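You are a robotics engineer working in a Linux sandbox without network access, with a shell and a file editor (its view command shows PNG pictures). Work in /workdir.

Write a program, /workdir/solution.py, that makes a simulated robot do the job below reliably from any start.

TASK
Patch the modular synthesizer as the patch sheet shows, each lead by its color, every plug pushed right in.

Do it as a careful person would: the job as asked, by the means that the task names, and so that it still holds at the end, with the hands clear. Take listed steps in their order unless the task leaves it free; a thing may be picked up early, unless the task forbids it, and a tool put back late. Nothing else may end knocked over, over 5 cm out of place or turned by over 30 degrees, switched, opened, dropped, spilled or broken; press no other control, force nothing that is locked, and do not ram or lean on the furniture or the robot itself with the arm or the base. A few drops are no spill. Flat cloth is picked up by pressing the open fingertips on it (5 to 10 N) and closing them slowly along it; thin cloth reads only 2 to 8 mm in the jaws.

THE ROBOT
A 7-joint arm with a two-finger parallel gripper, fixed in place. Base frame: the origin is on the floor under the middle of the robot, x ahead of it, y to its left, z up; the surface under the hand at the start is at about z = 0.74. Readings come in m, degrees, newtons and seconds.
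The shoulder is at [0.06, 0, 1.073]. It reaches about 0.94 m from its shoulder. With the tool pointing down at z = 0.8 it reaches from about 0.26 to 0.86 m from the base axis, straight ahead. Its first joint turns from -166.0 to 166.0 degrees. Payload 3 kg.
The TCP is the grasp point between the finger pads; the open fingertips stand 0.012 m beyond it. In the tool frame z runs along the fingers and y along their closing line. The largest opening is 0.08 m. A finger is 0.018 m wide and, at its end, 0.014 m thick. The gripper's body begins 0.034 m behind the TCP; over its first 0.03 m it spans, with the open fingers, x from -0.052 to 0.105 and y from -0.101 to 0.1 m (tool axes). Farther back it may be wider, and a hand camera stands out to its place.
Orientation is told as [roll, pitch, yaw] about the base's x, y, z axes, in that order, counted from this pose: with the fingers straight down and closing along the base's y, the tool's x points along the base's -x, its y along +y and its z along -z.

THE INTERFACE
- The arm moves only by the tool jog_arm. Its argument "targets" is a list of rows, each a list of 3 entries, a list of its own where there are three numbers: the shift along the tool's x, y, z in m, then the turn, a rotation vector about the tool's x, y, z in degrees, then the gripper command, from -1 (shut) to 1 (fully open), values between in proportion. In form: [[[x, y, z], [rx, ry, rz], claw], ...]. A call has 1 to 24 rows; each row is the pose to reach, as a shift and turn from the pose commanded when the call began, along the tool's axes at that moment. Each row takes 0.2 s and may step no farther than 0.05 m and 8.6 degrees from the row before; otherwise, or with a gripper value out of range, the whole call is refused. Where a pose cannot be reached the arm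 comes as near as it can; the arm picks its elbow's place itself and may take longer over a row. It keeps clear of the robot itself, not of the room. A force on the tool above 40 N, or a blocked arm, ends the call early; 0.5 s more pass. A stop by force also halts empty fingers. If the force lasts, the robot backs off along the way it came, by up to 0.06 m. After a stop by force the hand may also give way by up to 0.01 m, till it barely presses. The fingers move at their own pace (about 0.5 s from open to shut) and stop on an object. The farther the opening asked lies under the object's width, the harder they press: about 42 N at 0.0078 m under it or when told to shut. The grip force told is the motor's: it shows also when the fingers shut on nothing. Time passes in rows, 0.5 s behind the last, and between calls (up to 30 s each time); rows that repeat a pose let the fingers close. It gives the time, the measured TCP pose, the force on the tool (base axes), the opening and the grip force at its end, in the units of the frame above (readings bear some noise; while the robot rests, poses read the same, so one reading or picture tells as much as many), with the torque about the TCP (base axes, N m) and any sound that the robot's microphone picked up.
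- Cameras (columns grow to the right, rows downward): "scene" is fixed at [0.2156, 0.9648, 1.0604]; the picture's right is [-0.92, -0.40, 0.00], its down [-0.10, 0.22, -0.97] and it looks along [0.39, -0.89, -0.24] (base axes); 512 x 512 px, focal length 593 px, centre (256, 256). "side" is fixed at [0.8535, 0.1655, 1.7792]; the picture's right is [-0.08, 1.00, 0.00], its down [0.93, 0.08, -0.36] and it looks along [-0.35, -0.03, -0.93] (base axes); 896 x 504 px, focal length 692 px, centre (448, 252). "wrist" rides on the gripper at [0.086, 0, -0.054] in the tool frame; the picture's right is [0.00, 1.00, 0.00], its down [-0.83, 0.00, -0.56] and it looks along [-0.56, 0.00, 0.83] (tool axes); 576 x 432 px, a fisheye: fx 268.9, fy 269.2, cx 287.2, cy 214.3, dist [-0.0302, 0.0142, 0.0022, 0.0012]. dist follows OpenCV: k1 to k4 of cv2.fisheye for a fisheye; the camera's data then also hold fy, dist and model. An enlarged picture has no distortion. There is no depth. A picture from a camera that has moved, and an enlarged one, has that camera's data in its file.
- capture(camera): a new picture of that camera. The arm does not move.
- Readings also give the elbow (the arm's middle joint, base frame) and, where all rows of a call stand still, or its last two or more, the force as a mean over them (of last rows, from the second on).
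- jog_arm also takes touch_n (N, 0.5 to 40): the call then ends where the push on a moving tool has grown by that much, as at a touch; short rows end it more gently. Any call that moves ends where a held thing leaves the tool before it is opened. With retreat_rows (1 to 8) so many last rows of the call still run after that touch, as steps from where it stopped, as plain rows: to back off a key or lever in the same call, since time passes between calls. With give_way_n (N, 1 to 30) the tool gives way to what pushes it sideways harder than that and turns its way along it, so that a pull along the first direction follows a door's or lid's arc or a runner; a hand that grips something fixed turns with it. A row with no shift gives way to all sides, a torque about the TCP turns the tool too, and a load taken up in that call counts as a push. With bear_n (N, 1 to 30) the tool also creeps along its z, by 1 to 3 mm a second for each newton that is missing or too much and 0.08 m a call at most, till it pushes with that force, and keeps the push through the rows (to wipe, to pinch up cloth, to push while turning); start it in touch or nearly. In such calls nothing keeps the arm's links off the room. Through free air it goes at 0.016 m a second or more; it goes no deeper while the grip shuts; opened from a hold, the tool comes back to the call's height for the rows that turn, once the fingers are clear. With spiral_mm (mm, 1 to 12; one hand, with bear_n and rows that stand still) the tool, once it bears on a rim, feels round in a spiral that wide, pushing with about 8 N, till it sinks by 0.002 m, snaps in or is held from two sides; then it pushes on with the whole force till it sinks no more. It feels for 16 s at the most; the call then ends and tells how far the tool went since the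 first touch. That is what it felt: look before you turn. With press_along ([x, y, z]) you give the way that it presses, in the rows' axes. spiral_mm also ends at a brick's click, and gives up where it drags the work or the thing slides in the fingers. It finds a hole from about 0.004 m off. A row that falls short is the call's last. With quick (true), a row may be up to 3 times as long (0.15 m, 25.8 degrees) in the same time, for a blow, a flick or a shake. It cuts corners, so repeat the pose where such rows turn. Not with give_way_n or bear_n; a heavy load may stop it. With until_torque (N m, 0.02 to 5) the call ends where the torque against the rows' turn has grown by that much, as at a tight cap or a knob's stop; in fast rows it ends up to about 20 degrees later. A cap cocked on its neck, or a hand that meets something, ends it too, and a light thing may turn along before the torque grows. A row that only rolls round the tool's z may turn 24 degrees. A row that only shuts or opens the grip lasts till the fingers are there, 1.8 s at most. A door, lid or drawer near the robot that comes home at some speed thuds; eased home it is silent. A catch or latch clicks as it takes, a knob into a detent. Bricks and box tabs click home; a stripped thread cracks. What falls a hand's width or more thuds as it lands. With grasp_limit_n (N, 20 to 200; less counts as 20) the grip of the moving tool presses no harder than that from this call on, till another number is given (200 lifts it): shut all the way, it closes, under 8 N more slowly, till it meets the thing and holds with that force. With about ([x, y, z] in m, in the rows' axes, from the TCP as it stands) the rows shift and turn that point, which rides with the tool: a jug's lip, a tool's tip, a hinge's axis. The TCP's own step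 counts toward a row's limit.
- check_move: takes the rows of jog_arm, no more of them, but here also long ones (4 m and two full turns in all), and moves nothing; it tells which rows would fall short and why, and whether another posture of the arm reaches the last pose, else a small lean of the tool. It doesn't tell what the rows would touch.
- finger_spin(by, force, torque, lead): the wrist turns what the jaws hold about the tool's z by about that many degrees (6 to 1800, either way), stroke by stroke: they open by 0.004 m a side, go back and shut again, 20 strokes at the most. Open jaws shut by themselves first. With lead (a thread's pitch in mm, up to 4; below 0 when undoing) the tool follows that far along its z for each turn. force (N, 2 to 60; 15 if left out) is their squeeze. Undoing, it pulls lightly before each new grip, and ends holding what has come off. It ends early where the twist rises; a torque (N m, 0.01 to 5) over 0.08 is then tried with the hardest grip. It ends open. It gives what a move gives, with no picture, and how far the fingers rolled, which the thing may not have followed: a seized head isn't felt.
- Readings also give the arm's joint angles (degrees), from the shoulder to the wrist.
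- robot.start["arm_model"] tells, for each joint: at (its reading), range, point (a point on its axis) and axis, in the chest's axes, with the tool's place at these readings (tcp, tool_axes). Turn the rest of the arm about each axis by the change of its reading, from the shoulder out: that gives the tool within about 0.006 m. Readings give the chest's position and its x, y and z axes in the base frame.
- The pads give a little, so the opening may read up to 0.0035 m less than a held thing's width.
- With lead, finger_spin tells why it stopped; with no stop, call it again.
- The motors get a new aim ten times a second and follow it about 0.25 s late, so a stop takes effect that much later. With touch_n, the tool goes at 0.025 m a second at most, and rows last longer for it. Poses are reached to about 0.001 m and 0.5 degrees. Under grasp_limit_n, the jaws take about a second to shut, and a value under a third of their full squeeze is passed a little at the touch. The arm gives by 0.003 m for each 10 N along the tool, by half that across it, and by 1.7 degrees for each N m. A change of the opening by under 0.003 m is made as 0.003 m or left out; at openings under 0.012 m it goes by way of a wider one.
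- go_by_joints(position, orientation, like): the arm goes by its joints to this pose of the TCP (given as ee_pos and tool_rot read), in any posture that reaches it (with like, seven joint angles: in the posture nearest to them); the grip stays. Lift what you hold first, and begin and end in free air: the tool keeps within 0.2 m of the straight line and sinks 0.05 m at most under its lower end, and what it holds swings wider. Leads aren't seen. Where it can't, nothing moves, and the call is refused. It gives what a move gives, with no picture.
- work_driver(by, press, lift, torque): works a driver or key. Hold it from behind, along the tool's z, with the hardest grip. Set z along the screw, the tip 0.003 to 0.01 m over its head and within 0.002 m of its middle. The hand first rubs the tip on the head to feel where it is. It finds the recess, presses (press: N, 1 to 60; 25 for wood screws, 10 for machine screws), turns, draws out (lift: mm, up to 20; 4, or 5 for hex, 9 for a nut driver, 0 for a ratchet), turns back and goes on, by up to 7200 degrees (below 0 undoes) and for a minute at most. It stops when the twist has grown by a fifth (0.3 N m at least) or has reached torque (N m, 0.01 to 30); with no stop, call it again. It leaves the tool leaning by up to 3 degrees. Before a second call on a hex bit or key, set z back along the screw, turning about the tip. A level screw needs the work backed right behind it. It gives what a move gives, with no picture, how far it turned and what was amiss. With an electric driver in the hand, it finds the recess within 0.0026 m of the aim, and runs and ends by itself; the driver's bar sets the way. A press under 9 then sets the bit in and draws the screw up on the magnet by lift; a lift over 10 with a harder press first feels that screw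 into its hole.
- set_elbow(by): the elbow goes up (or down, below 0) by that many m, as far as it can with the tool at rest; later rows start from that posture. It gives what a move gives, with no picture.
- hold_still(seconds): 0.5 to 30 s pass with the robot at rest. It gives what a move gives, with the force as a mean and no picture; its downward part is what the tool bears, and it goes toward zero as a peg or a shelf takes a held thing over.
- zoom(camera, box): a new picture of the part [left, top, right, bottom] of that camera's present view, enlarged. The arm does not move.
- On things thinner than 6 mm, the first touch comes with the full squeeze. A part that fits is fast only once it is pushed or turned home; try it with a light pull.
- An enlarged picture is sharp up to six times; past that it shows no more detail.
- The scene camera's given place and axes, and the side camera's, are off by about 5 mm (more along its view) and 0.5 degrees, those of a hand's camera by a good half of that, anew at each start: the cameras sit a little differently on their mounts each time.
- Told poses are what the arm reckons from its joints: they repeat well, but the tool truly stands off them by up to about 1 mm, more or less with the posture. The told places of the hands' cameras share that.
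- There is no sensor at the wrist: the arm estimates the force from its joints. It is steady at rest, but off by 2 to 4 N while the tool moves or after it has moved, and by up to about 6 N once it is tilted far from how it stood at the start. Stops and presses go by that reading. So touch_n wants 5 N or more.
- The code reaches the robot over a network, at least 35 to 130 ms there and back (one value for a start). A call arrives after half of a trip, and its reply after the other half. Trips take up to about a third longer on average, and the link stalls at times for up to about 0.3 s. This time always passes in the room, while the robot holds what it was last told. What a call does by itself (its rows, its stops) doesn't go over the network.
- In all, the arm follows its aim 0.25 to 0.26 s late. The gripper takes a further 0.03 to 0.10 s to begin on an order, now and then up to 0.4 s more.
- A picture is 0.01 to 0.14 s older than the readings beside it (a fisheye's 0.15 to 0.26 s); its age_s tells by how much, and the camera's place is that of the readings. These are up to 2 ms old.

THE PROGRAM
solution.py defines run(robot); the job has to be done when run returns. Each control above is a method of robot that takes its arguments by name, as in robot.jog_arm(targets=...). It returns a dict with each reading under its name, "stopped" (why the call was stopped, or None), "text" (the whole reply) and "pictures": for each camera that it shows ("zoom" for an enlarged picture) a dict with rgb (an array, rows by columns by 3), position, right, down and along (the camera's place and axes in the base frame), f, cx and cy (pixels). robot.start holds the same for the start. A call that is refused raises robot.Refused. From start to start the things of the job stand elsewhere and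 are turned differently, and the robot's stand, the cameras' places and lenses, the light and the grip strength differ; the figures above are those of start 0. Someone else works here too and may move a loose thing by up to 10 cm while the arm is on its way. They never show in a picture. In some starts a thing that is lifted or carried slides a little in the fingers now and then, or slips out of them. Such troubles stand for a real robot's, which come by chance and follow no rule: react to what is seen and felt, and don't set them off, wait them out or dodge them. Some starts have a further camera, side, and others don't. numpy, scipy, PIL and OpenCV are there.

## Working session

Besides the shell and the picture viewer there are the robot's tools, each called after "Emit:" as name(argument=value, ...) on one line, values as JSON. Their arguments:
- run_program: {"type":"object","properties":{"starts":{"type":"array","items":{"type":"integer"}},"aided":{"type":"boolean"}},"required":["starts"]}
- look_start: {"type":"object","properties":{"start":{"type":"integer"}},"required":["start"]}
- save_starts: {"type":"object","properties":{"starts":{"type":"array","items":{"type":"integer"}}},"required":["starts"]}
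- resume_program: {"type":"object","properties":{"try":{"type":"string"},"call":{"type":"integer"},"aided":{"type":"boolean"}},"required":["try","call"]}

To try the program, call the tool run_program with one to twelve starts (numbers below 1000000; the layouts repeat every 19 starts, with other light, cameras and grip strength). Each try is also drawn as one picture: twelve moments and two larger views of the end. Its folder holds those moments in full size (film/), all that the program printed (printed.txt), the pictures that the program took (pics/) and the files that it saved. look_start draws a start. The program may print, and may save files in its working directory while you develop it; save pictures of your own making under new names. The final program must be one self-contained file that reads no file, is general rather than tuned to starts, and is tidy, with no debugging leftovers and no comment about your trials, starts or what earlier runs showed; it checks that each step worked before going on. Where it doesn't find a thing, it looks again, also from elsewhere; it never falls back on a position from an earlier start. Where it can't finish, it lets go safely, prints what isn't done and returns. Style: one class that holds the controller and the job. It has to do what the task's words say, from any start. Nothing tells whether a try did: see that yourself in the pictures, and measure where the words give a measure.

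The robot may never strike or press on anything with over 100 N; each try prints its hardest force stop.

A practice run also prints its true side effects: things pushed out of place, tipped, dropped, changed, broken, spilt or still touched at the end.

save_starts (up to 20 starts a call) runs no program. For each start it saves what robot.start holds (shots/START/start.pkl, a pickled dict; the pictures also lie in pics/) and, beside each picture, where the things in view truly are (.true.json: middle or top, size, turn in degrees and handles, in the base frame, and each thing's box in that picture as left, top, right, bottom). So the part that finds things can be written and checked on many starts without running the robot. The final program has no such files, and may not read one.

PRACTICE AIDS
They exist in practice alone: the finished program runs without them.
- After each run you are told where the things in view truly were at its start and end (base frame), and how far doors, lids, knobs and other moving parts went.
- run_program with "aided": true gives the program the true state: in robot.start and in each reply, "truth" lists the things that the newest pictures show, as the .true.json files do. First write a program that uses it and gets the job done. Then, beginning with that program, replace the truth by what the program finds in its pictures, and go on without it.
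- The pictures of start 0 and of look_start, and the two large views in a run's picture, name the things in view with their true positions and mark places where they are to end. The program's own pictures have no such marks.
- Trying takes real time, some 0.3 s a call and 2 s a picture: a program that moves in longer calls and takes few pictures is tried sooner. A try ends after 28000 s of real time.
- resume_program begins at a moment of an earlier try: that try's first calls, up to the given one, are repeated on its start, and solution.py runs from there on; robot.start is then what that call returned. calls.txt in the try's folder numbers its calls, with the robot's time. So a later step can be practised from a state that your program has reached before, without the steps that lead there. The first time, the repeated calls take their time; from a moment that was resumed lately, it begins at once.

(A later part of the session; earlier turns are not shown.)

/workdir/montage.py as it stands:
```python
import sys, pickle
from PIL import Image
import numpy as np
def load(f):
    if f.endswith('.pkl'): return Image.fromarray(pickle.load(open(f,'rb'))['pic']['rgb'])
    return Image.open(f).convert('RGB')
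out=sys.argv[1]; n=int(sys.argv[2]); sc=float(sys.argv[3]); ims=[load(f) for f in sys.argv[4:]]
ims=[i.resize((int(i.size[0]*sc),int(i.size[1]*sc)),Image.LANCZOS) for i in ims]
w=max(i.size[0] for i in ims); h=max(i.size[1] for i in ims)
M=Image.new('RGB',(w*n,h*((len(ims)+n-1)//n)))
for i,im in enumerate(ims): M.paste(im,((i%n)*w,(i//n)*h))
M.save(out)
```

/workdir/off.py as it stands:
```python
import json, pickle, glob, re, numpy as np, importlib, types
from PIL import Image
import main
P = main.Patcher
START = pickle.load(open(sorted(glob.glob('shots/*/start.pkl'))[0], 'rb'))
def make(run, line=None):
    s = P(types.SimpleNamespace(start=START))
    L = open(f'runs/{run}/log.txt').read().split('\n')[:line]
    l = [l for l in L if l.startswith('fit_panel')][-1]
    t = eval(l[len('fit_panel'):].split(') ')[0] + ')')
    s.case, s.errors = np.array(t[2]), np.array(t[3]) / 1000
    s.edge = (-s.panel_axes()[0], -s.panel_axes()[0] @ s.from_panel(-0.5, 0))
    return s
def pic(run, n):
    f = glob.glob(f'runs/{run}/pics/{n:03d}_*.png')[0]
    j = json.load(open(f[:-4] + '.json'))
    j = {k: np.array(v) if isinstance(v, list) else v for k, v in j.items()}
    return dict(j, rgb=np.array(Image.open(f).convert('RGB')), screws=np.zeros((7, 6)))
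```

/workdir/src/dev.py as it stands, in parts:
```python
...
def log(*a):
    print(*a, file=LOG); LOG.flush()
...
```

```bash
cd /workdir; grep -n -v '^   \[' runs/044_start100/log.txt | cut -c1-200 | awk '/green/{f=1} f' | grep -v "fit_either" | head -70
```

```text
548:find_plugs ('green', ['[48, 348, -41] hd-21 tl1 cr-0.36 ', '[35, 325, -40] hd-18 tl1 cr0.38 ']) 
549:caught_at None 
550:plan_insertion ('[-60, 425, -41] hd0 tl0', 'ENVELOPE GATE', True) 
551:plan_shift ('[48, 348, -41] hd-21 tl1', '->', '[-60, 425, -41] hd0 tl0', False, True) 
563:reach_down (False, 0.012) 
565:take ('green', [0, -1, -21], '[48, 348, -41] hd-21 tl0', '') 
573:begin_lead ========== 
595:find_plugs ('green', ['[-33, 424, -40] hd4 tl0 cr0.00 ', '[16, 327, -41] hd41 tl-1 cr0.00 ']) 
596:caught_at None 
597:plan_insertion ('[-33, 424, -40] hd4 tl0', 'SEQUENCER GATE', True) 
603:reach_down (True, 0.023) 
606:take ('green', [0, 44, 4], '[-33, 424, -41] hd4 tl0', '') 
621:sight_hole ('SEQUENCER GATE', [-0.0, -0.2, -0.0]) 
623:sight_tip True 
631:feel_for (True, [0, -45, -1]) 
635:rock True 
638:push True 
639:plug_in (np.True_, True) 
643:begin_lead ========== 
660:unfold True 
663:unfold False 
666:unfold False 
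755:unfold False 
758:unfold False 
761:unfold False 
770:find_plugs TROUBLE no loose plug was found
771:finish_lead TROUBLE no loose plug was found
807:find_plugs ('green', ['[-209, 131, -33] hd-139 tl46 cr0.01 ']) 
808:plan_insertion ('[-209, 131, -33] hd-139 tl46', 'ENVELOPE GATE', False) 
809:plan_insertion ('[-135, 120, -31] hd0 tl27', 'ENVELOPE GATE', True) 
810:plan_insertion ('[-144, 79, -31] hd0 tl27', 'ENVELOPE GATE', True) 
811:plan_insertion ('[-134, 164, -31] hd0 tl27', 'ENVELOPE GATE', True) 
812:plan_insertion ('[-89, 314, -41] hd0 tl0', 'ENVELOPE GATE', True) 
813:plan_insertion ('[-68, 349, -41] hd0 tl0', 'ENVELOPE GATE', True) 
814:plan_insertion ('[-45, 314, -41] hd0 tl0', 'ENVELOPE GATE', True) 
815:plan_insertion ('[-172, -54, -41] hd0 tl0', 'ENVELOPE GATE', True) 
816:plan_insertion ('[-167, -7, -41] hd0 tl0', 'ENVELOPE GATE', True) 
817:plan_shift ('[-209, 131, -33] hd-139 tl46', '->', '[-135, 120, -31] hd0 tl27', 'high', True) 
823:take TROUBLE the plug was no longer where it had been
824:finish_lead TROUBLE the plug was no longer where it had been
831:cable_piece [-166, 134, -41] hd-9 tl0 
832:plan_shift ('[-166, 134, -41] hd-9 tl0', '->', '[-135, 120, -41] hd80 tl0', 'high', False) 
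833:plan_shift ('[-166, 134, -41] hd-9 tl0', '->', '[-135, 120, -41] hd-80 tl0', 'high', False) 
834:plan_shift ('[-166, 134, -41] hd-9 tl0', '->', '[-135, 77, -41] hd80 tl0', 'high', False) 
835:plan_shift ('[-166, 134, -41] hd-9 tl0', '->', '[-135, 77, -41] hd-80 tl0', 'high', False) 
836:stir TROUBLE no way was found to take its cable
941:find_plugs TROUBLE no loose plug was found
942:finish_lead TROUBLE no loose plug was found
1051:find_plugs TROUBLE no loose plug was found
1052:finish_lead TROUBLE no loose plug was found
1057:cable_piece [-166, 134, -41] hd-9 tl0 
1058:plan_shift ('[-166, 134, -41] hd-9 tl0', '->', '[-135, 120, -41] hd80 tl0', 'high', False) 
1059:plan_shift ('[-166, 134, -41] hd-9 tl0', '->', '[-135, 120, -41] hd-80 tl0', 'high', False) 
1060:plan_shift ('[-166, 134, -41] hd-9 tl0', '->', '[-135, 77, -41] hd80 tl0', 'high', False) 
1061:plan_shift ('[-166, 134, -41] hd-9 tl0', '->', '[-135, 77, -41] hd-80 tl0', 'high', False) 
1062:stir TROUBLE no way was found to take its cable
1086:find_plugs ('purple', ['[-112, -441, -41] hd-3 tl1 cr0.00 ', '[-114, -479, -41] hd-3 tl0 cr0.00 ']) 
1087:caught_at None 
1088:plan_insertion ('[-112, -441, -41] hd-3 tl1', 'ENVELOPE OUT', True) 
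1098:reach_down (True, 0.023) 
1101:take ('purple', [0, 44, -3], '[-113, -442, -41] hd-3 tl0', '') 
1117:begin_lead TROUBLE the arm could not follow the way
1159:find_plugs ('purple', ['[-112, -447, -40] hd-13 tl0 cr0.00 ', '[-32, -525, -40] hd88 tl2 cr0.00 ']) 
1160:caught_at None 
1161:plan_insertion ('[-112, -447, -40] hd-13 tl0', 'ENVELOPE OUT', True) 
1169:reach_down (True, 0.023) 
1172:take ('purple', [0, 44, -13], '[-113, -448, -41] hd-13 tl0', '') 
1188:sight_hole ('ENVELOPE OUT', [-0.4, -1.2, -0.3]) 
1190:sight_tip True 
1194:feel_for (True, [0, -46, 12]) 
```

```bash
cd /workdir; sed -n 597,670p runs/044_start100/log.txt | grep -v "capture\|zoom" | cut -c1-190; grep fit_panel runs/044_start100/log.txt | tail -1 | cut -c1-150
```

```text
plan_insertion ('[-33, 424, -40] hd4 tl0', 'SEQUENCER GATE', True) 
   [559] jog t797.6 p[-0.0325, 0.5929, 0.9121] r[0.2, 2.7, 17.0] F[-0.2, -0.4, 0.1] op0.0497 q[80, 22, 19, 116, -6, 44, 85] 
   [560] go_ t800.0 p[-0.0939, 0.6243, 0.8198] r[-0.1, 44.3, 61.2] F[0.7, -0.4, 0.0] op0.0497 q[66, 78, 59, 61, -26, 97, 52] 
   [563] jog t802.9 p[-0.0931, 0.625, 0.7793] r[-0.4, 44.7, 61.0] F[1.4, 0.1, 0.4] op0.0227 q[68, 81, 56, 57, -27, 96, 50] 
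   [564] jog t805.8 p[-0.0936, 0.6245, 0.7551] r[0.5, 44.4, 61.6] F[0.5, -0.1, 0.7] op0.0227 q[69, 83, 55, 56, -27, 94, 49] 
reach_down (True, 0.023) 
   [566] jog t807.4 p[-0.0936, 0.6245, 0.7552] r[0.4, 44.4, 61.6] F[0.6, 0.0, 0.8] op0.0104 q[69, 83, 55, 56, -27, 94, 49] 
take ('green', [0, 44, 4], '[-33, 424, -41] hd4 tl0', '') 
   [567] jog t808.6 p[-0.0935, 0.6248, 0.7955] r[0.5, 44.4, 61.6] F[1.6, 0.0, -0.3] op0.0104 q[66, 80, 58, 59, -27, 96, 51] 
   [568] jog t813.1 p[-0.095, 0.6242, 0.8919] r[-0.2, 44.7, 60.8] F[0.2, -0.5, -0.5] op0.0104 q[64, 72, 60, 62, -22, 101, 55] 
   [569] jog t817.6 p[-0.0952, 0.6241, 0.9873] r[0.1, 44.2, 61.5] F[0.7, 0.7, -0.6] op0.0104 q[65, 66, 64, 58, -19, 109, 57] 
   [570] jog t822.1 p[-0.0945, 0.6255, 1.0836] r[-0.2, 44.6, 60.8] F[1.6, 1.0, -1.8] op0.0104 q[72, 63, 63, 40, -16, 123, 60] 
   [571] go_ t823.0 p[-0.0945, 0.6255, 1.0835] r[-0.2, 44.6, 60.8] F[1.6, 1.0, -1.7] op0.0104 q[72, 63, 63, 40, -16, 122, 60] 
   [572] go_ t825.0 p[-0.0827, 0.5423, 1.0833] r[-0.2, 44.6, 59.5] F[1.6, 0.0, -0.2] op0.0104 q[44, 55, 80, 84, -14, 105, 67] 
   [573] go_ t826.5 p[-0.0704, 0.4599, 1.0841] r[0.4, 44.7, 58.9] F[0.8, -0.8, -0.2] op0.0104 q[24, 50, 90, 107, -10, 96, 67] 
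   [574] go_ t827.9 p[-0.0582, 0.3771, 1.0845] r[0.3, 45.0, 57.1] F[-0.9, 0.6, -1.1] op0.0104 q[6, 52, 103, 125, -9, 92, 71] 
   [575] go_ t829.3 p[0.0088, 0.3365, 1.0842] r[0.3, 45.1, 57.2] F[0.0, 0.0, 0.5] op0.0104 q[-7, 59, 108, 131, -13, 98, 70] 
   [576] go_ t830.5 p[0.0764, 0.2959, 1.0842] r[0.4, 45.0, 57.2] F[1.1, 0.4, 1.0] op0.0104 q[-20, 63, 112, 135, -16, 105, 66] 
   [577] go_ t832.0 p[0.0975, 0.3477, 1.0076] r[0.4, 15.1, 57.3] F[0.8, -0.2, 0.1] op0.0104 q[-24, 64, 112, 146, -44, 86, 66] 
   [578] go_ t833.9 p[0.1179, 0.3988, 0.9313] r[0.1, -15.1, 56.9] F[-0.3, -1.3, 0.3] op0.0104 q[-24, 60, 102, 156, -83, 64, 80] 
   [579] go_ t836.0 p[0.1402, 0.4501, 0.8539] r[0.0, -44.9, 56.9] F[-1.6, -0.8, 1.1] op0.0104 q[-11, 66, 79, 156, -138, 69, 107] 
sight_hole ('SEQUENCER GATE', [-0.0, -0.2, -0.0]) 
sight_tip True 
   [583] jog t839.4 p[0.1385, 0.4497, 0.8224] r[0.0, -44.8, 56.9] F[-2.4, -0.6, 2.2] op0.0104 q[-8, 67, 73, 155, -143, 69, 109] 
   [584] jog t840.6 p[0.1387, 0.4496, 0.8216] r[0.0, -44.8, 56.9] F[-2.3, -0.3, 2.1] op0.0104 q[-7, 67, 73, 155, -144, 69, 109] 
   [585] jog t842.5 p[0.1386, 0.4498, 0.8181] r[0.2, -45.0, 56.9] F[-2.1, -0.1, 2.6] op0.0104 q[-7, 67, 72, 154, -144, 69, 110] stopped in row 6: the force on the tool changed by as much a
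   [586] jog t843.3 p[0.1389, 0.4498, 0.8241] r[0.2, -45.0, 56.9] F[-2.0, 0.1, 0.8] op0.0104 q[-8, 66, 74, 155, -144, 69, 109] 
   [587] jog t844.6 p[0.1398, 0.4506, 0.8224] r[0.2, -45.0, 56.9] F[-2.2, -0.3, 1.4] op0.0104 q[-8, 67, 73, 155, -144, 69, 109] 
   [588] jog t845.8 p[0.1401, 0.4517, 0.8213] r[-0.7, -44.7, 57.6] F[-2.1, 0.3, 1.9] op0.0104 q[-7, 66, 73, 154, -143, 69, 109] 
   [589] jog t849.1 p[0.1405, 0.4511, 0.8123] r[-0.1, -45.2, 56.5] F[0.9, -0.8, 6.0] op0.0104 q[-6, 67, 71, 154, -145, 70, 111] 
feel_for (True, [0, -45, -1]) 
   [590] jog t851.9 p[0.1402, 0.4507, 0.8092] r[-0.1, -45.7, 56.5] F[2.6, -1.5, 21.0] op0.0104 q[-6, 67, 71, 154, -146, 70, 111] 
   [591] jog t853.7 p[0.1399, 0.4507, 0.8082] r[0.0, -45.9, 56.6] F[1.6, -1.5, 28.6] op0.0104 q[-6, 67, 70, 154, -147, 70, 112] 
   [592] jog t854.8 p[0.1397, 0.4503, 0.8051] r[0.0, -45.5, 56.5] F[2.8, -3.1, 20.1] op0.0104 q[-5, 67, 70, 154, -147, 70, 112]  heard: snap
rock True 
   [593] jog t856.6 p[0.1398, 0.45, 0.8041] r[0.2, -46.0, 56.5] F[2.2, 0.2, 28.7] op0.0104 q[-5, 67, 70, 154, -148, 70, 112] 
   [594] jog t857.9 p[0.1399, 0.45, 0.8043] r[0.3, -45.4, 56.4] F[0.2, 1.7, 10.7] op0.0104 q[-5, 67, 70, 154, -147, 70, 112] 
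push True 
plug_in (np.True_, True) 
   [595] jog t859.7 p[0.14, 0.4499, 0.8048] r[0.5, -45.5, 56.2] F[-1.2, 0.0, 1.6] op0.0227 q[-6, 67, 70, 154, -147, 70, 112] 
   [596] jog t861.2 p[0.1244, 0.4259, 0.8293] r[0.2, -45.0, 56.4] F[-1.2, 0.2, 1.6] op0.0227 q[-10, 65, 75, 160, -143, 71, 112] 
   [597] jog t862.4 p[0.1229, 0.4226, 0.917] r[0.2, -44.8, 56.5] F[-2.4, -0.3, 0.6] op0.0227 q[-20, 65, 94, 163, -127, 71, 103] 
begin_lead ========== 
   [598] jog t864.0 p[0.1225, 0.4236, 0.9164] r[0.2, -44.9, 56.5] F[-2.5, -0.6, 0.7] op0.0799 q[-20, 65, 94, 163, -127, 71, 103] 
   [599] go_ t866.5 p[0.1766, 0.2988, 0.9191] r[-27.5, 5.6, 70.5] F[-1.6, 0.8, -0.7] op0.0799 q[-36, 38, 115, 159, -62, 75, 54] 
   [600] go_ t868.9 p[0.2312, 0.2736, 0.9199] r[-25.5, 26.7, 56.6] F[-0.1, 0.5, -0.3] op0.0799 q[4, -14, 66, 150, -9, 66, 9] 
   [601] go_ t870.4 p[0.2517, 0.3773, 0.9922] r[-0.1, 8.4, 56.8] F[0.2, 0.1, -0.8] op0.0799 q[22, -14, 40, 142, 11, 58, -3] 
   [604] go_ t873.5 p[0.0769, 0.3523, 0.9679] r[0.0, 14.1, 57.0] F[0.0, -0.2, -0.7] op0.0799 q[52, -21, 33, 152, 20, 61, 13] 
   [608] go_ t877.3 p[0.0262, 0.4379, 1.0093] r[31.8, -18.6, 74.2] F[-0.9, -0.1, 1.0] op0.0799 q[82, -21, 10, 156, 62, 33, -39] 
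   [609] go_ t879.3 p[0.0604, 0.4106, 0.9741] r[21.6, -36.6, 77.5] F[-0.8, 0.3, 1.7] op0.0799 q[109, -20, -11, 160, 103, 6, -89] 
   [610] go_ t881.3 p[0.0539, 0.2438, 0.8971] r[-0.2, -11.5, 97.1] F[-1.2, 0.4, 0.2] op0.0799 q[146, -19, -41, 164, 143, -24, -139] 
   [613] go_ t885.2 p[0.0381, 0.3631, 0.9573] r[25.7, -27.9, 63.5] F[0.1, -0.1, 1.5] op0.0799 q[113, -24, -7, 166, 106, 0, -70] 
   [614] go_ t887.4 p[-0.0146, 0.3826, 0.9828] r[34.2, -7.7, 47.6] F[0.2, -0.9, 1.5] op0.0799 q[88, -28, 19, 166, 75, 20, -11] 
   [615] go_by_joints REFUSED it found no way there; nothing moved [[0.0, 0.31, 0.91], [0.15, 2.89, 16.9], [60.0, -31.87, 47.91, 168.26, 40.57, 42.24, 53.69]]
   [615] jog t888.8 p[-0.0162, 0.4417, 1.043] r[34.1, -7.7, 47.7] F[-0.3, -2.4, 1.4] op0.0799 q[80, -26, 21, 156, 59, 27, 2] 
unfold True 
   [616] go_ t891.0 p[0.0528, 0.4964, 1.0279] r[-0.2, 0.4, 62.9] F[-0.6, -0.9, 0.0] op0.0799 q[89, -6, 2, 132, 0, 54, 28] 
   [617] go_by_joints REFUSED it found no way there; nothing moved [[0.0, 0.31, 0.91], [0.15, 2.89, 16.9], [60.0, -31.87, 47.91, 168.26, 40.57, 42.24, 53.69]]
unfold False 
   [617] go_ t892.3 p[0.0961, 0.4952, 1.0284] r[-0.1, 0.5, 45.0] F[-0.5, -0.1, 0.4] op0.0799 q[85, -6, 0, 132, 0, 54, 41] 
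   [618] go_by_joints REFUSED it found no way there; nothing moved [[0.0, 0.31, 0.91], [0.15, 2.89, 16.9], [60.0, -31.87, 47.91, 168.26, 40.57, 42.24, 53.69]]
unfold False 
   [618] go_ t894.9 p[0.0411, 0.3199, 0.9182] r[0.3, 17.1, 17.0] F[-0.1, 0.1, 1.1] op0.0799 q[38, -31, 53, 162, 50, 57, 33] 
fit_either_way (2, '[-201, 143, -57] hd-15 tl-62', 0.59, '') 
   [621] go_ t898.7 p[0.1884, 0.2787, 0.9666] r[0.1, 11.5, 56.8] F[-0.1, -0.7, -0.3] op0.0799 q[21, -38, 46, 160, 29, 65, -16] 
fit_panel (54, [7, 7, 7, 6, 6, 7, 7, 7], [0.2786, 0.4206, 0.787, 0.9979], [3.5, 0.2, 3.8, -3.5, -7.9, 2.6, 0.0, -0.5, 3.1, -0.1, -0.5, 2.1, 0.1]) 
```

```bash
cd /workdir; sed -n 1302,1362p runs/044_start109/log.txt | grep -v "capture\|zoom" | cut -c1-190; grep -n -v '^   \[' runs/044_start109/log.txt | cut -c1-200 | awk -F: '$1>1476' | grep -v "plan_ins\|fit_either" | head -50
```

```text
plan_insertion ('[-105, 469, -38] hd-28 tl7', 'ENVELOPE OUT', True) 
   [1167] jog t1711.9 p[-0.173, 0.6009, 0.9117] r[-0.3, 2.9, 5.4] F[-1.1, -1.6, 0.6] op0.0499 q[104, 27, 7, 106, -1, 47, 105] 
   [1168] go_ t1713.0 p[-0.1735, 0.601, 0.9995] r[-0.2, 2.9, 5.5] F[0.6, 0.3, 1.1] op0.0499 q[103, 20, 8, 102, 0, 57, 106] 
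   [1169] go_ t1714.8 p[-0.2242, 0.5836, 0.8879] r[-13.6, 13.9, 17.6] F[0.7, -0.8, 0.5] op0.0499 q[77, 47, 45, 92, -17, 66, 104] 
   [1170] go_ t1716.6 p[-0.1361, 0.6752, 0.9998] r[-0.4, 38.0, 17.1] F[1.3, -2.1, 1.7] op0.0499 q[49, 70, 80, 81, -32, 73, 102] 
   [1171] go_ t1717.7 p[-0.1356, 0.6751, 0.8245] r[0.2, 38.0, 17.2] F[1.3, -1.1, 2.9] op0.0499 q[52, 80, 68, 82, -36, 60, 95] 
   [1174] jog t1720.5 p[-0.1368, 0.674, 0.7841] r[-0.4, 37.9, 17.3] F[0.0, -0.4, 2.2] op0.023 q[54, 83, 65, 80, -36, 59, 93] 
   [1175] jog t1723.3 p[-0.1354, 0.6753, 0.7589] r[0.2, 37.9, 17.7] F[2.4, 0.5, 2.3] op0.023 q[57, 82, 61, 78, -32, 56, 89] 
reach_down (True, 0.023) 
   [1177] jog t1725.0 p[-0.1353, 0.6753, 0.759] r[0.2, 37.9, 17.7] F[2.4, 0.5, 2.2] op0.0105 q[57, 82, 61, 78, -32, 56, 89] 
take ('purple', [0, 38, -28], '[-105, 469, -38] hd-28 tl7', '') 
   [1178] jog t1726.0 p[-0.1351, 0.6755, 0.7985] r[0.2, 37.9, 17.7] F[2.2, -1.4, 2.0] op0.0105 q[55, 78, 62, 81, -30, 57, 91] 
   [1179] jog t1730.4 p[-0.1359, 0.6745, 0.8947] r[0.2, 37.9, 17.7] F[0.6, -0.4, 0.3] op0.0105 q[52, 71, 68, 84, -27, 62, 94] 
   [1180] go_ t1731.4 p[-0.1357, 0.6746, 0.8942] r[0.1, 37.9, 17.6] F[0.4, -0.2, 2.3] op0.0105 q[50, 76, 72, 83, -34, 65, 98] 
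   [1181] jog t1735.8 p[-0.136, 0.6749, 0.9891] r[0.1, 37.9, 17.1] F[0.6, -0.1, 0.5] op0.0105 q[49, 69, 77, 82, -30, 71, 101] 
   [1182] jog t1740.2 p[-0.1364, 0.6751, 1.0851] r[-0.2, 37.8, 17.3] F[0.3, -0.1, 1.2] op0.0105 q[51, 63, 81, 75, -25, 80, 103] 
   [1183] go_ t1741.5 p[-0.1129, 0.5986, 1.085] r[-0.5, 40.3, 26.3] F[2.7, 0.9, 1.7] op0.0105 q[38, 64, 89, 92, -25, 82, 99] 
   [1184] go_ t1742.7 p[-0.0899, 0.5224, 1.0847] r[-0.7, 42.5, 35.3] F[0.4, -0.8, 2.6] op0.0105 q[26, 67, 96, 105, -24, 86, 94] 
   [1185] go_ t1743.8 p[-0.0683, 0.4452, 1.0848] r[0.1, 44.7, 45.6] F[1.7, 0.8, 3.0] op0.0105 q[17, 70, 101, 116, -22, 90, 90] 
   [1186] go_ t1745.2 p[0.0057, 0.3731, 1.0849] r[0.3, 45.0, 45.7] F[2.2, 0.3, 2.7] op0.0105 q[-1, 74, 107, 128, -22, 95, 88] 
   [1187] go_ t1746.5 p[0.0779, 0.3004, 1.085] r[0.4, 44.9, 45.8] F[1.0, -0.3, 2.0] op0.0105 q[-19, 78, 112, 137, -21, 104, 84] 
   [1188] go_ t1747.7 p[0.151, 0.2275, 1.0847] r[0.4, 44.9, 45.8] F[2.6, 0.1, 2.1] op0.0105 q[-35, 83, 115, 140, -22, 115, 78] 
   [1189] go_ t1749.3 p[0.184, 0.2756, 1.0087] r[0.0, 14.8, 45.3] F[-0.3, -1.6, 1.7] op0.0105 q[-40, 84, 115, 151, -51, 101, 71] 
   [1190] go_by_joints REFUSED it found no way there; nothing moved [[0.22, 0.32, 0.93], [0.08, -15.28, 45.47], [-44.73, 89.0, 101.3, 163.95, -93.58, 87.9, 74.02]]
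   [1190] jog t1751.8 p[0.2162, 0.3243, 0.9318] r[0.0, -15.4, 45.7] F[-2.3, -1.0, 1.2] op0.0105 q[-62, 41, 116, 165, -70, 42, 68] 
   [1191] go_by_joints REFUSED it found no way there; nothing moved [[0.25, 0.37, 0.86], [0.09, -45.27, 45.43], [-41.54, 82.01, 74.89, 164.98, -149.12, 73.48, 90.1]]
   [1191] jog t1753.9 p[0.2495, 0.3717, 0.8544] r[0.2, -45.2, 45.2] F[-3.6, -0.3, -0.8] op0.0105 q[-32, 45, 82, 161, -140, 52, 119] 
sight_hole ('ENVELOPE OUT', [-0.4, 0.7, -0.2]) 
sight_tip True 
   [1195] jog t1757.1 p[0.249, 0.3714, 0.8241] r[0.2, -45.2, 45.2] F[-2.5, -0.2, -1.7] op0.0105 q[-26, 50, 74, 160, -146, 56, 119] 
   [1196] jog t1758.3 p[0.25, 0.3718, 0.823] r[0.2, -45.2, 45.1] F[-2.7, -0.8, -1.6] op0.0105 q[-27, 52, 73, 160, -146, 57, 117] 
   [1197] jog t1761.5 p[0.2498, 0.3714, 0.814] r[0.2, -45.4, 45.2] F[-2.9, 1.3, 3.0] op0.0105 q[-31, 64, 71, 161, -151, 64, 108] 
feel_for (True, [0, -45, 0]) 
   [1198] jog t1764.5 p[0.2493, 0.3713, 0.8083] r[0.1, -45.8, 45.3] F[-2.2, 0.3, 14.9] op0.0105 q[-30, 65, 69, 160, -152, 65, 109] 
   [1199] jog t1766.8 p[0.2491, 0.3709, 0.8052] r[0.2, -46.0, 45.4] F[-0.9, 2.7, 22.7] op0.0105 q[-29, 65, 69, 160, -153, 65, 110]  heard: snap
   [1200] jog t1768.5 p[0.249, 0.371, 0.804] r[0.1, -46.1, 45.4] F[-0.6, -2.2, 29.3] op0.0105 q[-29, 65, 68, 160, -154, 65, 110] 
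   [1201] jog t1769.8 p[0.2491, 0.371, 0.8041] r[0.2, -45.7, 45.4] F[-2.5, -1.0, 13.4] op0.0105 q[-29, 65, 68, 160, -153, 64, 109] 
push True 
plug_in (np.True_, True) 
   [1202] jog t1771.6 p[0.249, 0.3709, 0.8044] r[0.1, -45.6, 45.5] F[-2.4, 0.8, 0.6] op0.0222 q[-29, 65, 69, 160, -153, 64, 109] 
   [1203] jog t1773.0 p[0.2301, 0.3499, 0.8284] r[0.4, -45.2, 45.3] F[-1.8, 0.6, -3.1] op0.0226 q[-35, 63, 74, 166, -150, 65, 109] 
   [1204] jog t1775.0 p[0.2272, 0.3486, 0.9067] r[0.4, -45.1, 45.4] F[-2.3, 0.0, -3.2] op0.0226 q[-50, 92, 81, 174, -144, 82, 81] 
begin_lead ========== cpu4
   [1205] jog t1776.6 p[0.2273, 0.3487, 0.9066] r[0.4, -45.2, 45.4] F[-2.3, -0.1, -3.2] op0.08 q[-50, 92, 81, 174, -144, 82, 81] 
   [1206] go_by_joints REFUSED it found no way there; nothing moved [[0.23, 0.35, 1.08], [0.4, -45.05, 45.38], [-40.18, 97.59, 122.83, 167.65, -104.14, 95.27, 75.57]]
   [1206] jog t1778.3 p[0.2598, 0.3995, 0.9672] r[0.4, -45.0, 45.4] F[-3.6, -1.3, -4.3] op0.08 q[-40, 92, 96, 163, -129, 84, 79] 
unfold True 
   [1207] go_ t1779.8 p[0.2592, 0.3994, 1.0799] r[0.2, -44.9, 45.8] F[-3.1, 0.5, -3.7] op0.08 q[-36, 90, 117, 158, -108, 89, 75] 
   [1208] go_ t1782.3 p[0.1553, 0.2582, 1.0803] r[-18.1, 17.3, 65.8] F[0.8, 0.2, 0.3] op0.08 q[-44, 54, 135, 147, -36, 105, 44] 
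   [1209] go_ t1784.4 p[0.1823, 0.2308, 0.9543] r[-39.8, 49.2, 45.8] F[1.6, -2.0, 2.3] op0.08 q[-15, 13, 90, 142, -23, 99, 27] 
   [1210] go_ t1786.5 p[0.2666, 0.2364, 1.0802] r[-38.5, 24.0, 32.4] F[1.1, -1.9, -0.3] op0.08 q[14, -26, 45, 138, -11, 94, 12] 
   [1211] go_ t1788.5 p[0.3252, 0.4193, 1.0799] r[-0.6, 0.5, 14.6] F[-1.1, -1.3, -0.1] op0.08 q[55, -9, 2, 127, 0, 62, 43] 
   [1212] go_ t1789.7 p[0.2917, 0.411, 1.0796] r[0.4, 2.9, 25.3] F[0.6, -0.2, 0.8] op0.08 q[44, -12, 15, 130, 6, 64, 31] 
   [1213] go_ t1790.9 p[0.2606, 0.3995, 1.0797] r[0.6, 5.4, 35.9] F[0.1, -1.1, 0.3] op0.08 q[32, -17, 28, 133, 12, 68, 18] 
   [1214] go_ t1792.1 p[0.2352, 0.3836, 1.0793] r[0.3, 8.6, 45.3] F[-1.5, 0.3, 2.7] op0.08 q[19, -23, 41, 134, 18, 74, 5] 
   [1215] go_ t1793.2 p[0.2354, 0.3839, 0.9917] r[0.1, 8.6, 45.6] F[-0.7, 0.0, 2.4] op0.08 q[18, -16, 45, 142, 16, 59, 7] 
1486:plan_shift ('[188, 253, -36] hd56 tl-49', '->', '[-147, -21, -31] hd-0 tl27', 'high', False) 
1487:plan_shift ('[188, 253, -36] hd56 tl-49', '->', '[-134, 17, -31] hd-0 tl27', 'high', False) 
1488:plan_shift ('[188, 253, -36] hd56 tl-49', '->', '[-134, -59, -31] hd-0 tl27', 'high', False) 
1489:plan_shift ('[188, 253, -36] hd56 tl-49', '->', '[-155, -21, -41] hd-0 tl0', 'high', False) 
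1490:plan_shift ('[188, 253, -36] hd56 tl-49', '->', '[-155, -21, -41] hd-0 tl0', False, False) 
1491:plan_shift ('[188, 253, -36] hd56 tl-49', '->', '[-156, -63, -41] hd-0 tl0', False, False) 
1492:plan_shift ('[188, 253, -36] hd56 tl-49', '->', '[-155, 22, -41] hd-0 tl0', False, False) 
1493:plan_shift ('[188, 253, -36] hd56 tl-49', '->', '[-156, -106, -41] hd-0 tl0', False, False) 
1494:plan_shift ('[188, 253, -36] hd56 tl-49', '->', '[-155, 64, -41] hd-0 tl0', False, False) 
1497:cable_piece None 
1506:cable_in_air ['[168, 246, -7] hd-118 tl28 L0.34'] 
1507:plan_shift ('[168, 246, -7] hd-118 tl28', '->', '[-151, -19, 0] hd-59 tl0', False, False) 
1508:stir TROUBLE no way was found to take its cable
1509:finish_lead TROUBLE no way was found to take its cable
1516:cable_piece None 
1525:cable_in_air ['[167, 246, -8] hd-114 tl23 L0.34'] 
1526:plan_shift ('[167, 246, -8] hd-114 tl23', '->', '[-151, -19, 0] hd-57 tl0', False, False) 
1527:stir TROUBLE no way was found to take its cable
1533:put_case_back  
1540:stands_in (('blue', 'FILTER OUT'), 0.29) 
1543:stands_in (('blue', 'AMPLIFIER IN'), -0.08) 
1546:stands_in (('red', 'FILTER IN'), -0.35) 
1552:stands_in (('red', 'OSCILLATOR RAMP'), 0.08) 
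1555:stands_in (('yellow', 'OSCILLATOR PITCH'), 0.06) 
1558:stands_in (('yellow', 'SEQUENCER PITCH'), 0.35) 
1565:stands_in (('green', 'ENVELOPE GATE'), 0.16) 
1570:stands_in (('green', 'SEQUENCER GATE'), 0.38) 
1575:stands_in (('purple', 'ENVELOPE OUT'), 0.29) 
1710:find_plugs ('purple', ['[188, 253, -35] hd56 tl-49 cr0.00 ']) cpu14
1720:plan_shift ('[188, 253, -35] hd56 tl-49', '->', '[-147, -21, -31] hd-0 tl27', 'high', False) 
1721:plan_shift ('[188, 253, -35] hd56 tl-49', '->', '[-134, 17, -31] hd-0 tl27', 'high', False) 
1722:plan_shift ('[188, 253, -35] hd56 tl-49', '->', '[-134, -59, -31] hd-0 tl27', 'high', False) 
1723:plan_shift ('[188, 253, -35] hd56 tl-49', '->', '[-155, -21, -41] hd-0 tl0', 'high', False) 
1724:plan_shift ('[188, 253, -35] hd56 tl-49', '->', '[-155, -21, -41] hd-0 tl0', False, False) 
1725:plan_shift ('[188, 253, -35] hd56 tl-49', '->', '[-156, -63, -41] hd-0 tl0', False, False) 
1726:plan_shift ('[188, 253, -35] hd56 tl-49', '->', '[-155, 22, -41] hd-0 tl0', False, False) 
1727:plan_shift ('[188, 253, -35] hd56 tl-49', '->', '[-156, -106, -41] hd-0 tl0', False, False) 
1728:plan_shift ('[188, 253, -35] hd56 tl-49', '->', '[-155, 64, -41] hd-0 tl0', False, False) 
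1731:cable_piece None 
1740:cable_in_air ['[167, 246, -7] hd-115 tl24 L0.34'] 
1741:plan_shift ('[167, 246, -7] hd-115 tl24', '->', '[-151, -19, 0] hd-58 tl0', False, False) 
1742:stir TROUBLE no way was found to take its cable
1743:finish_lead TROUBLE no way was found to take its cable
1873:find_plugs ('purple', ['[174, 254, -8] hd-119 tl46 cr0.39 ']) cpu16
1882:plan_shift ('[174, 254, -8] hd-119 tl46', '->', '[-147, -21, -31] hd-0 tl27', 'high', False) 
1883:plan_shift ('[174, 254, -8] hd-119 tl46', '->', '[-134, 17, -31] hd-0 tl27', 'high', False) 
1884:plan_shift ('[174, 254, -8] hd-119 tl46', '->', '[-155, -21, -41] hd-0 tl0', 'high', False) 
1885:plan_shift ('[174, 254, -8] hd-119 tl46', '->', '[-156, -63, -41] hd-0 tl0', 'high', False) 
1886:plan_shift ('[174, 254, -8] hd-119 tl46', '->', '[-155, -21, -41] hd-0 tl0', False, False) 
1887:plan_shift ('[174, 254, -8] hd-119 tl46', '->', '[-156, -63, -41] hd-0 tl0', False, False) 
```

```bash
cd /workdir; cat > wp.py <<'E'
"""wp.py run line... : the picture of the first capture/zoom at or after those log lines"""
import sys, re, glob
run = sys.argv[1]; L = open(f'runs/{run}/log.txt').read().split('\n')
import json, numpy as np
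files = sorted(glob.glob(f'runs/{run}/pics/*.json'), key=lambda f: int(f.split('/')[-1].split('_')[0]))
info = []
for f in files:
    j = json.load(open(f))
    if 'right' not in j or f.endswith(('scene.json', 'side.json')): continue
    info.append((f, np.array(j['position'])))
def tcp(f):
    j = json.load(open(f)); r, dn, a = map(np.array, (j['right'], j['down'], j['along']))
    return np.array(j['position']) - 0.086 * (-0.83*dn-0.56*a) + 0.054 * (-0.56*dn+0.83*a)
W = [(f, tcp(f)) for f, _ in info if f.endswith('wrist.json')]
last = max(int(f.split('/')[-1].split('_')[0]) for f, _ in info); total = max(int(m) for m in re.findall(r'^   \[(\d+)\]', '\n'.join(L), re.M))
for line in map(int, sys.argv[2:]):
    i = next(i for i in range(line - 1, len(L)) if L[i].endswith('capture'))
    k = max(k for k in range(i) if ' p[' in L[k]); p = np.array(eval(re.search(r' p(\[.*?\])', L[k])[1])); n = int(re.search(r'\[(\d+)\]', L[i])[1])
    c = [f for f, t in W if np.linalg.norm(t - p) < 0.004]
    if c: print(min(c, key=lambda f: abs(int(f.split('/')[-1].split('_')[0]) - n * last / total))[:-5] + '.png')
E
python3 montage.py view/m.png 2 1.2 $(python3 wp.py 044_start100 645 650) $(python3 wp.py 044_start109 1350 1366); sed -n 1362,1372p runs/044_start109/log.txt | cut -c1-150
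```

```text
   [1217] capture
   [1218] go_ t1795.9 p[0.167, 0.2876, 0.9682] r[0.2, 14.3, 45.5] F[1.3, 1.2, 2.7] op0.08 q[24, -35, 44, 158, 30, 67, -2] 
   [1220] capture
   [1221] zoom
   [1222] go_ t1799.8 p[0.3041, 0.4254, 0.9172] r[0.1, 17.0, 85.5] F[-0.1, -1.5, 2.0] op0.08 q[31, 13, 31, 126, -15, 60, -13] 
   [1224] zoom
   [1225] go_ t1803.3 p[0.3009, 0.4284, 0.9177] r[-0.1, 17.4, 5.4] F[-0.3, -0.2, 0.2] op0.08 q[30, 10, 27, 130, 12, 52, 44] 
   [1227] zoom
   [1228] go_ t1806.9 p[0.1523, 0.2991, 0.9657] r[-0.1, 11.4, 45.5] F[0.4, 1.2, 0.8] op0.08 q[30, -35, 43, 159, 30, 63, 2] 
   [1230] capture
   [1231] zoom
```

View /workdir/view/m.png

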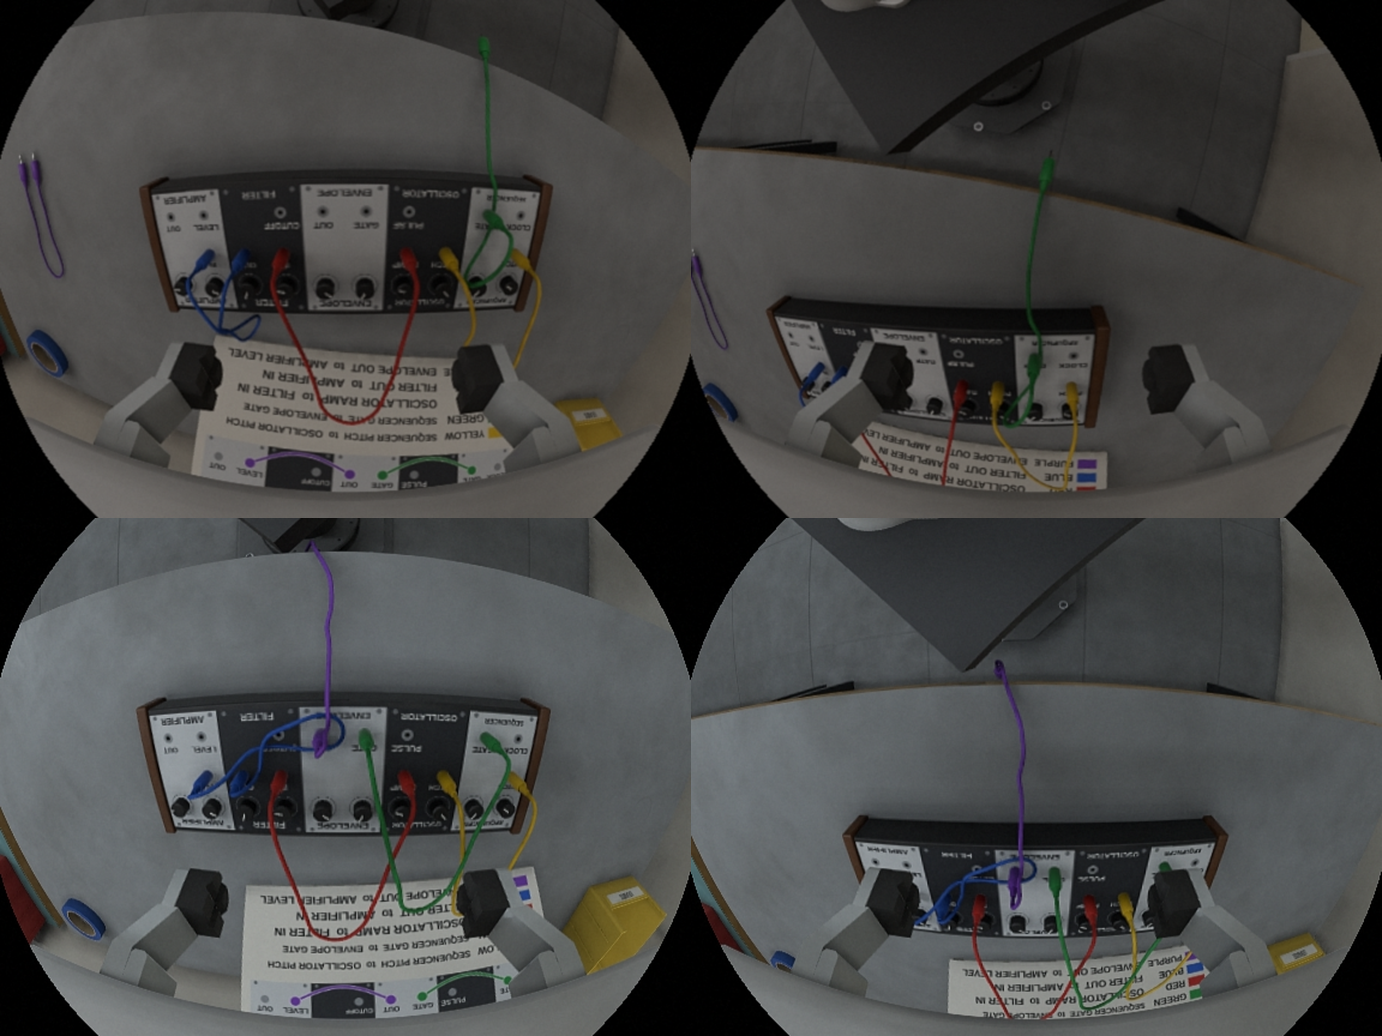

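```bash
cd /workdir; python3 t47.py >/dev/null; cat > t49.py <<'E'
import pickle, numpy as np, cv2
ok, bad = pickle.load(open('ref.pkl', 'rb'))
A = np.array([n for _, n in ok], float); B = np.array([b[1] for b in bad], float); B0 = np.array([b[0] for b in bad], float)
def canon(q):
    q = q.copy(); f = q[:, 1] < 0
    q[f, 1] *= -1; q[f, 2] = (q[f, 2] + 360) % 360 - 180; q[f, 0] = (q[f, 0] + 360) % 360 - 180
    return q
A, B, B0 = map(canon, (A, B, B0))
im = np.full((760, 1500, 3), 255, np.uint8)
def draw(k, oy):
    X = lambda q: (int(750 + q[k] * 4), int(oy + 360 - (q[3] - 135) * 9))
    for q in A[A[:, 3] > 136]: cv2.circle(im, X(q + np.random.uniform(-.5, .5, 7)), 1, (0, 150, 0), -1)
    for q, q0 in zip(B, B0):
        if q[3] > 136: cv2.circle(im, X(q), 4, (0, 0, 255) if q[3] > q0[3] + 1.5 else (255, 0, 0), 1)
    for y in (140, 150, 160, 170): cv2.putText(im, str(y), (0, int(oy + 360 - (y - 135) * 9)), 0, .5, (0, 0, 0))
    for x in range(-150, 151, 50): cv2.putText(im, f'q{k+1}={x}', (730 + x * 4, oy + 372), 0, .5, (0, 0, 0))
draw(4, 0); draw(2, 380)
cv2.imwrite('view/m.png', im)
E
python3 t49.py
```

```text
(no output)
```

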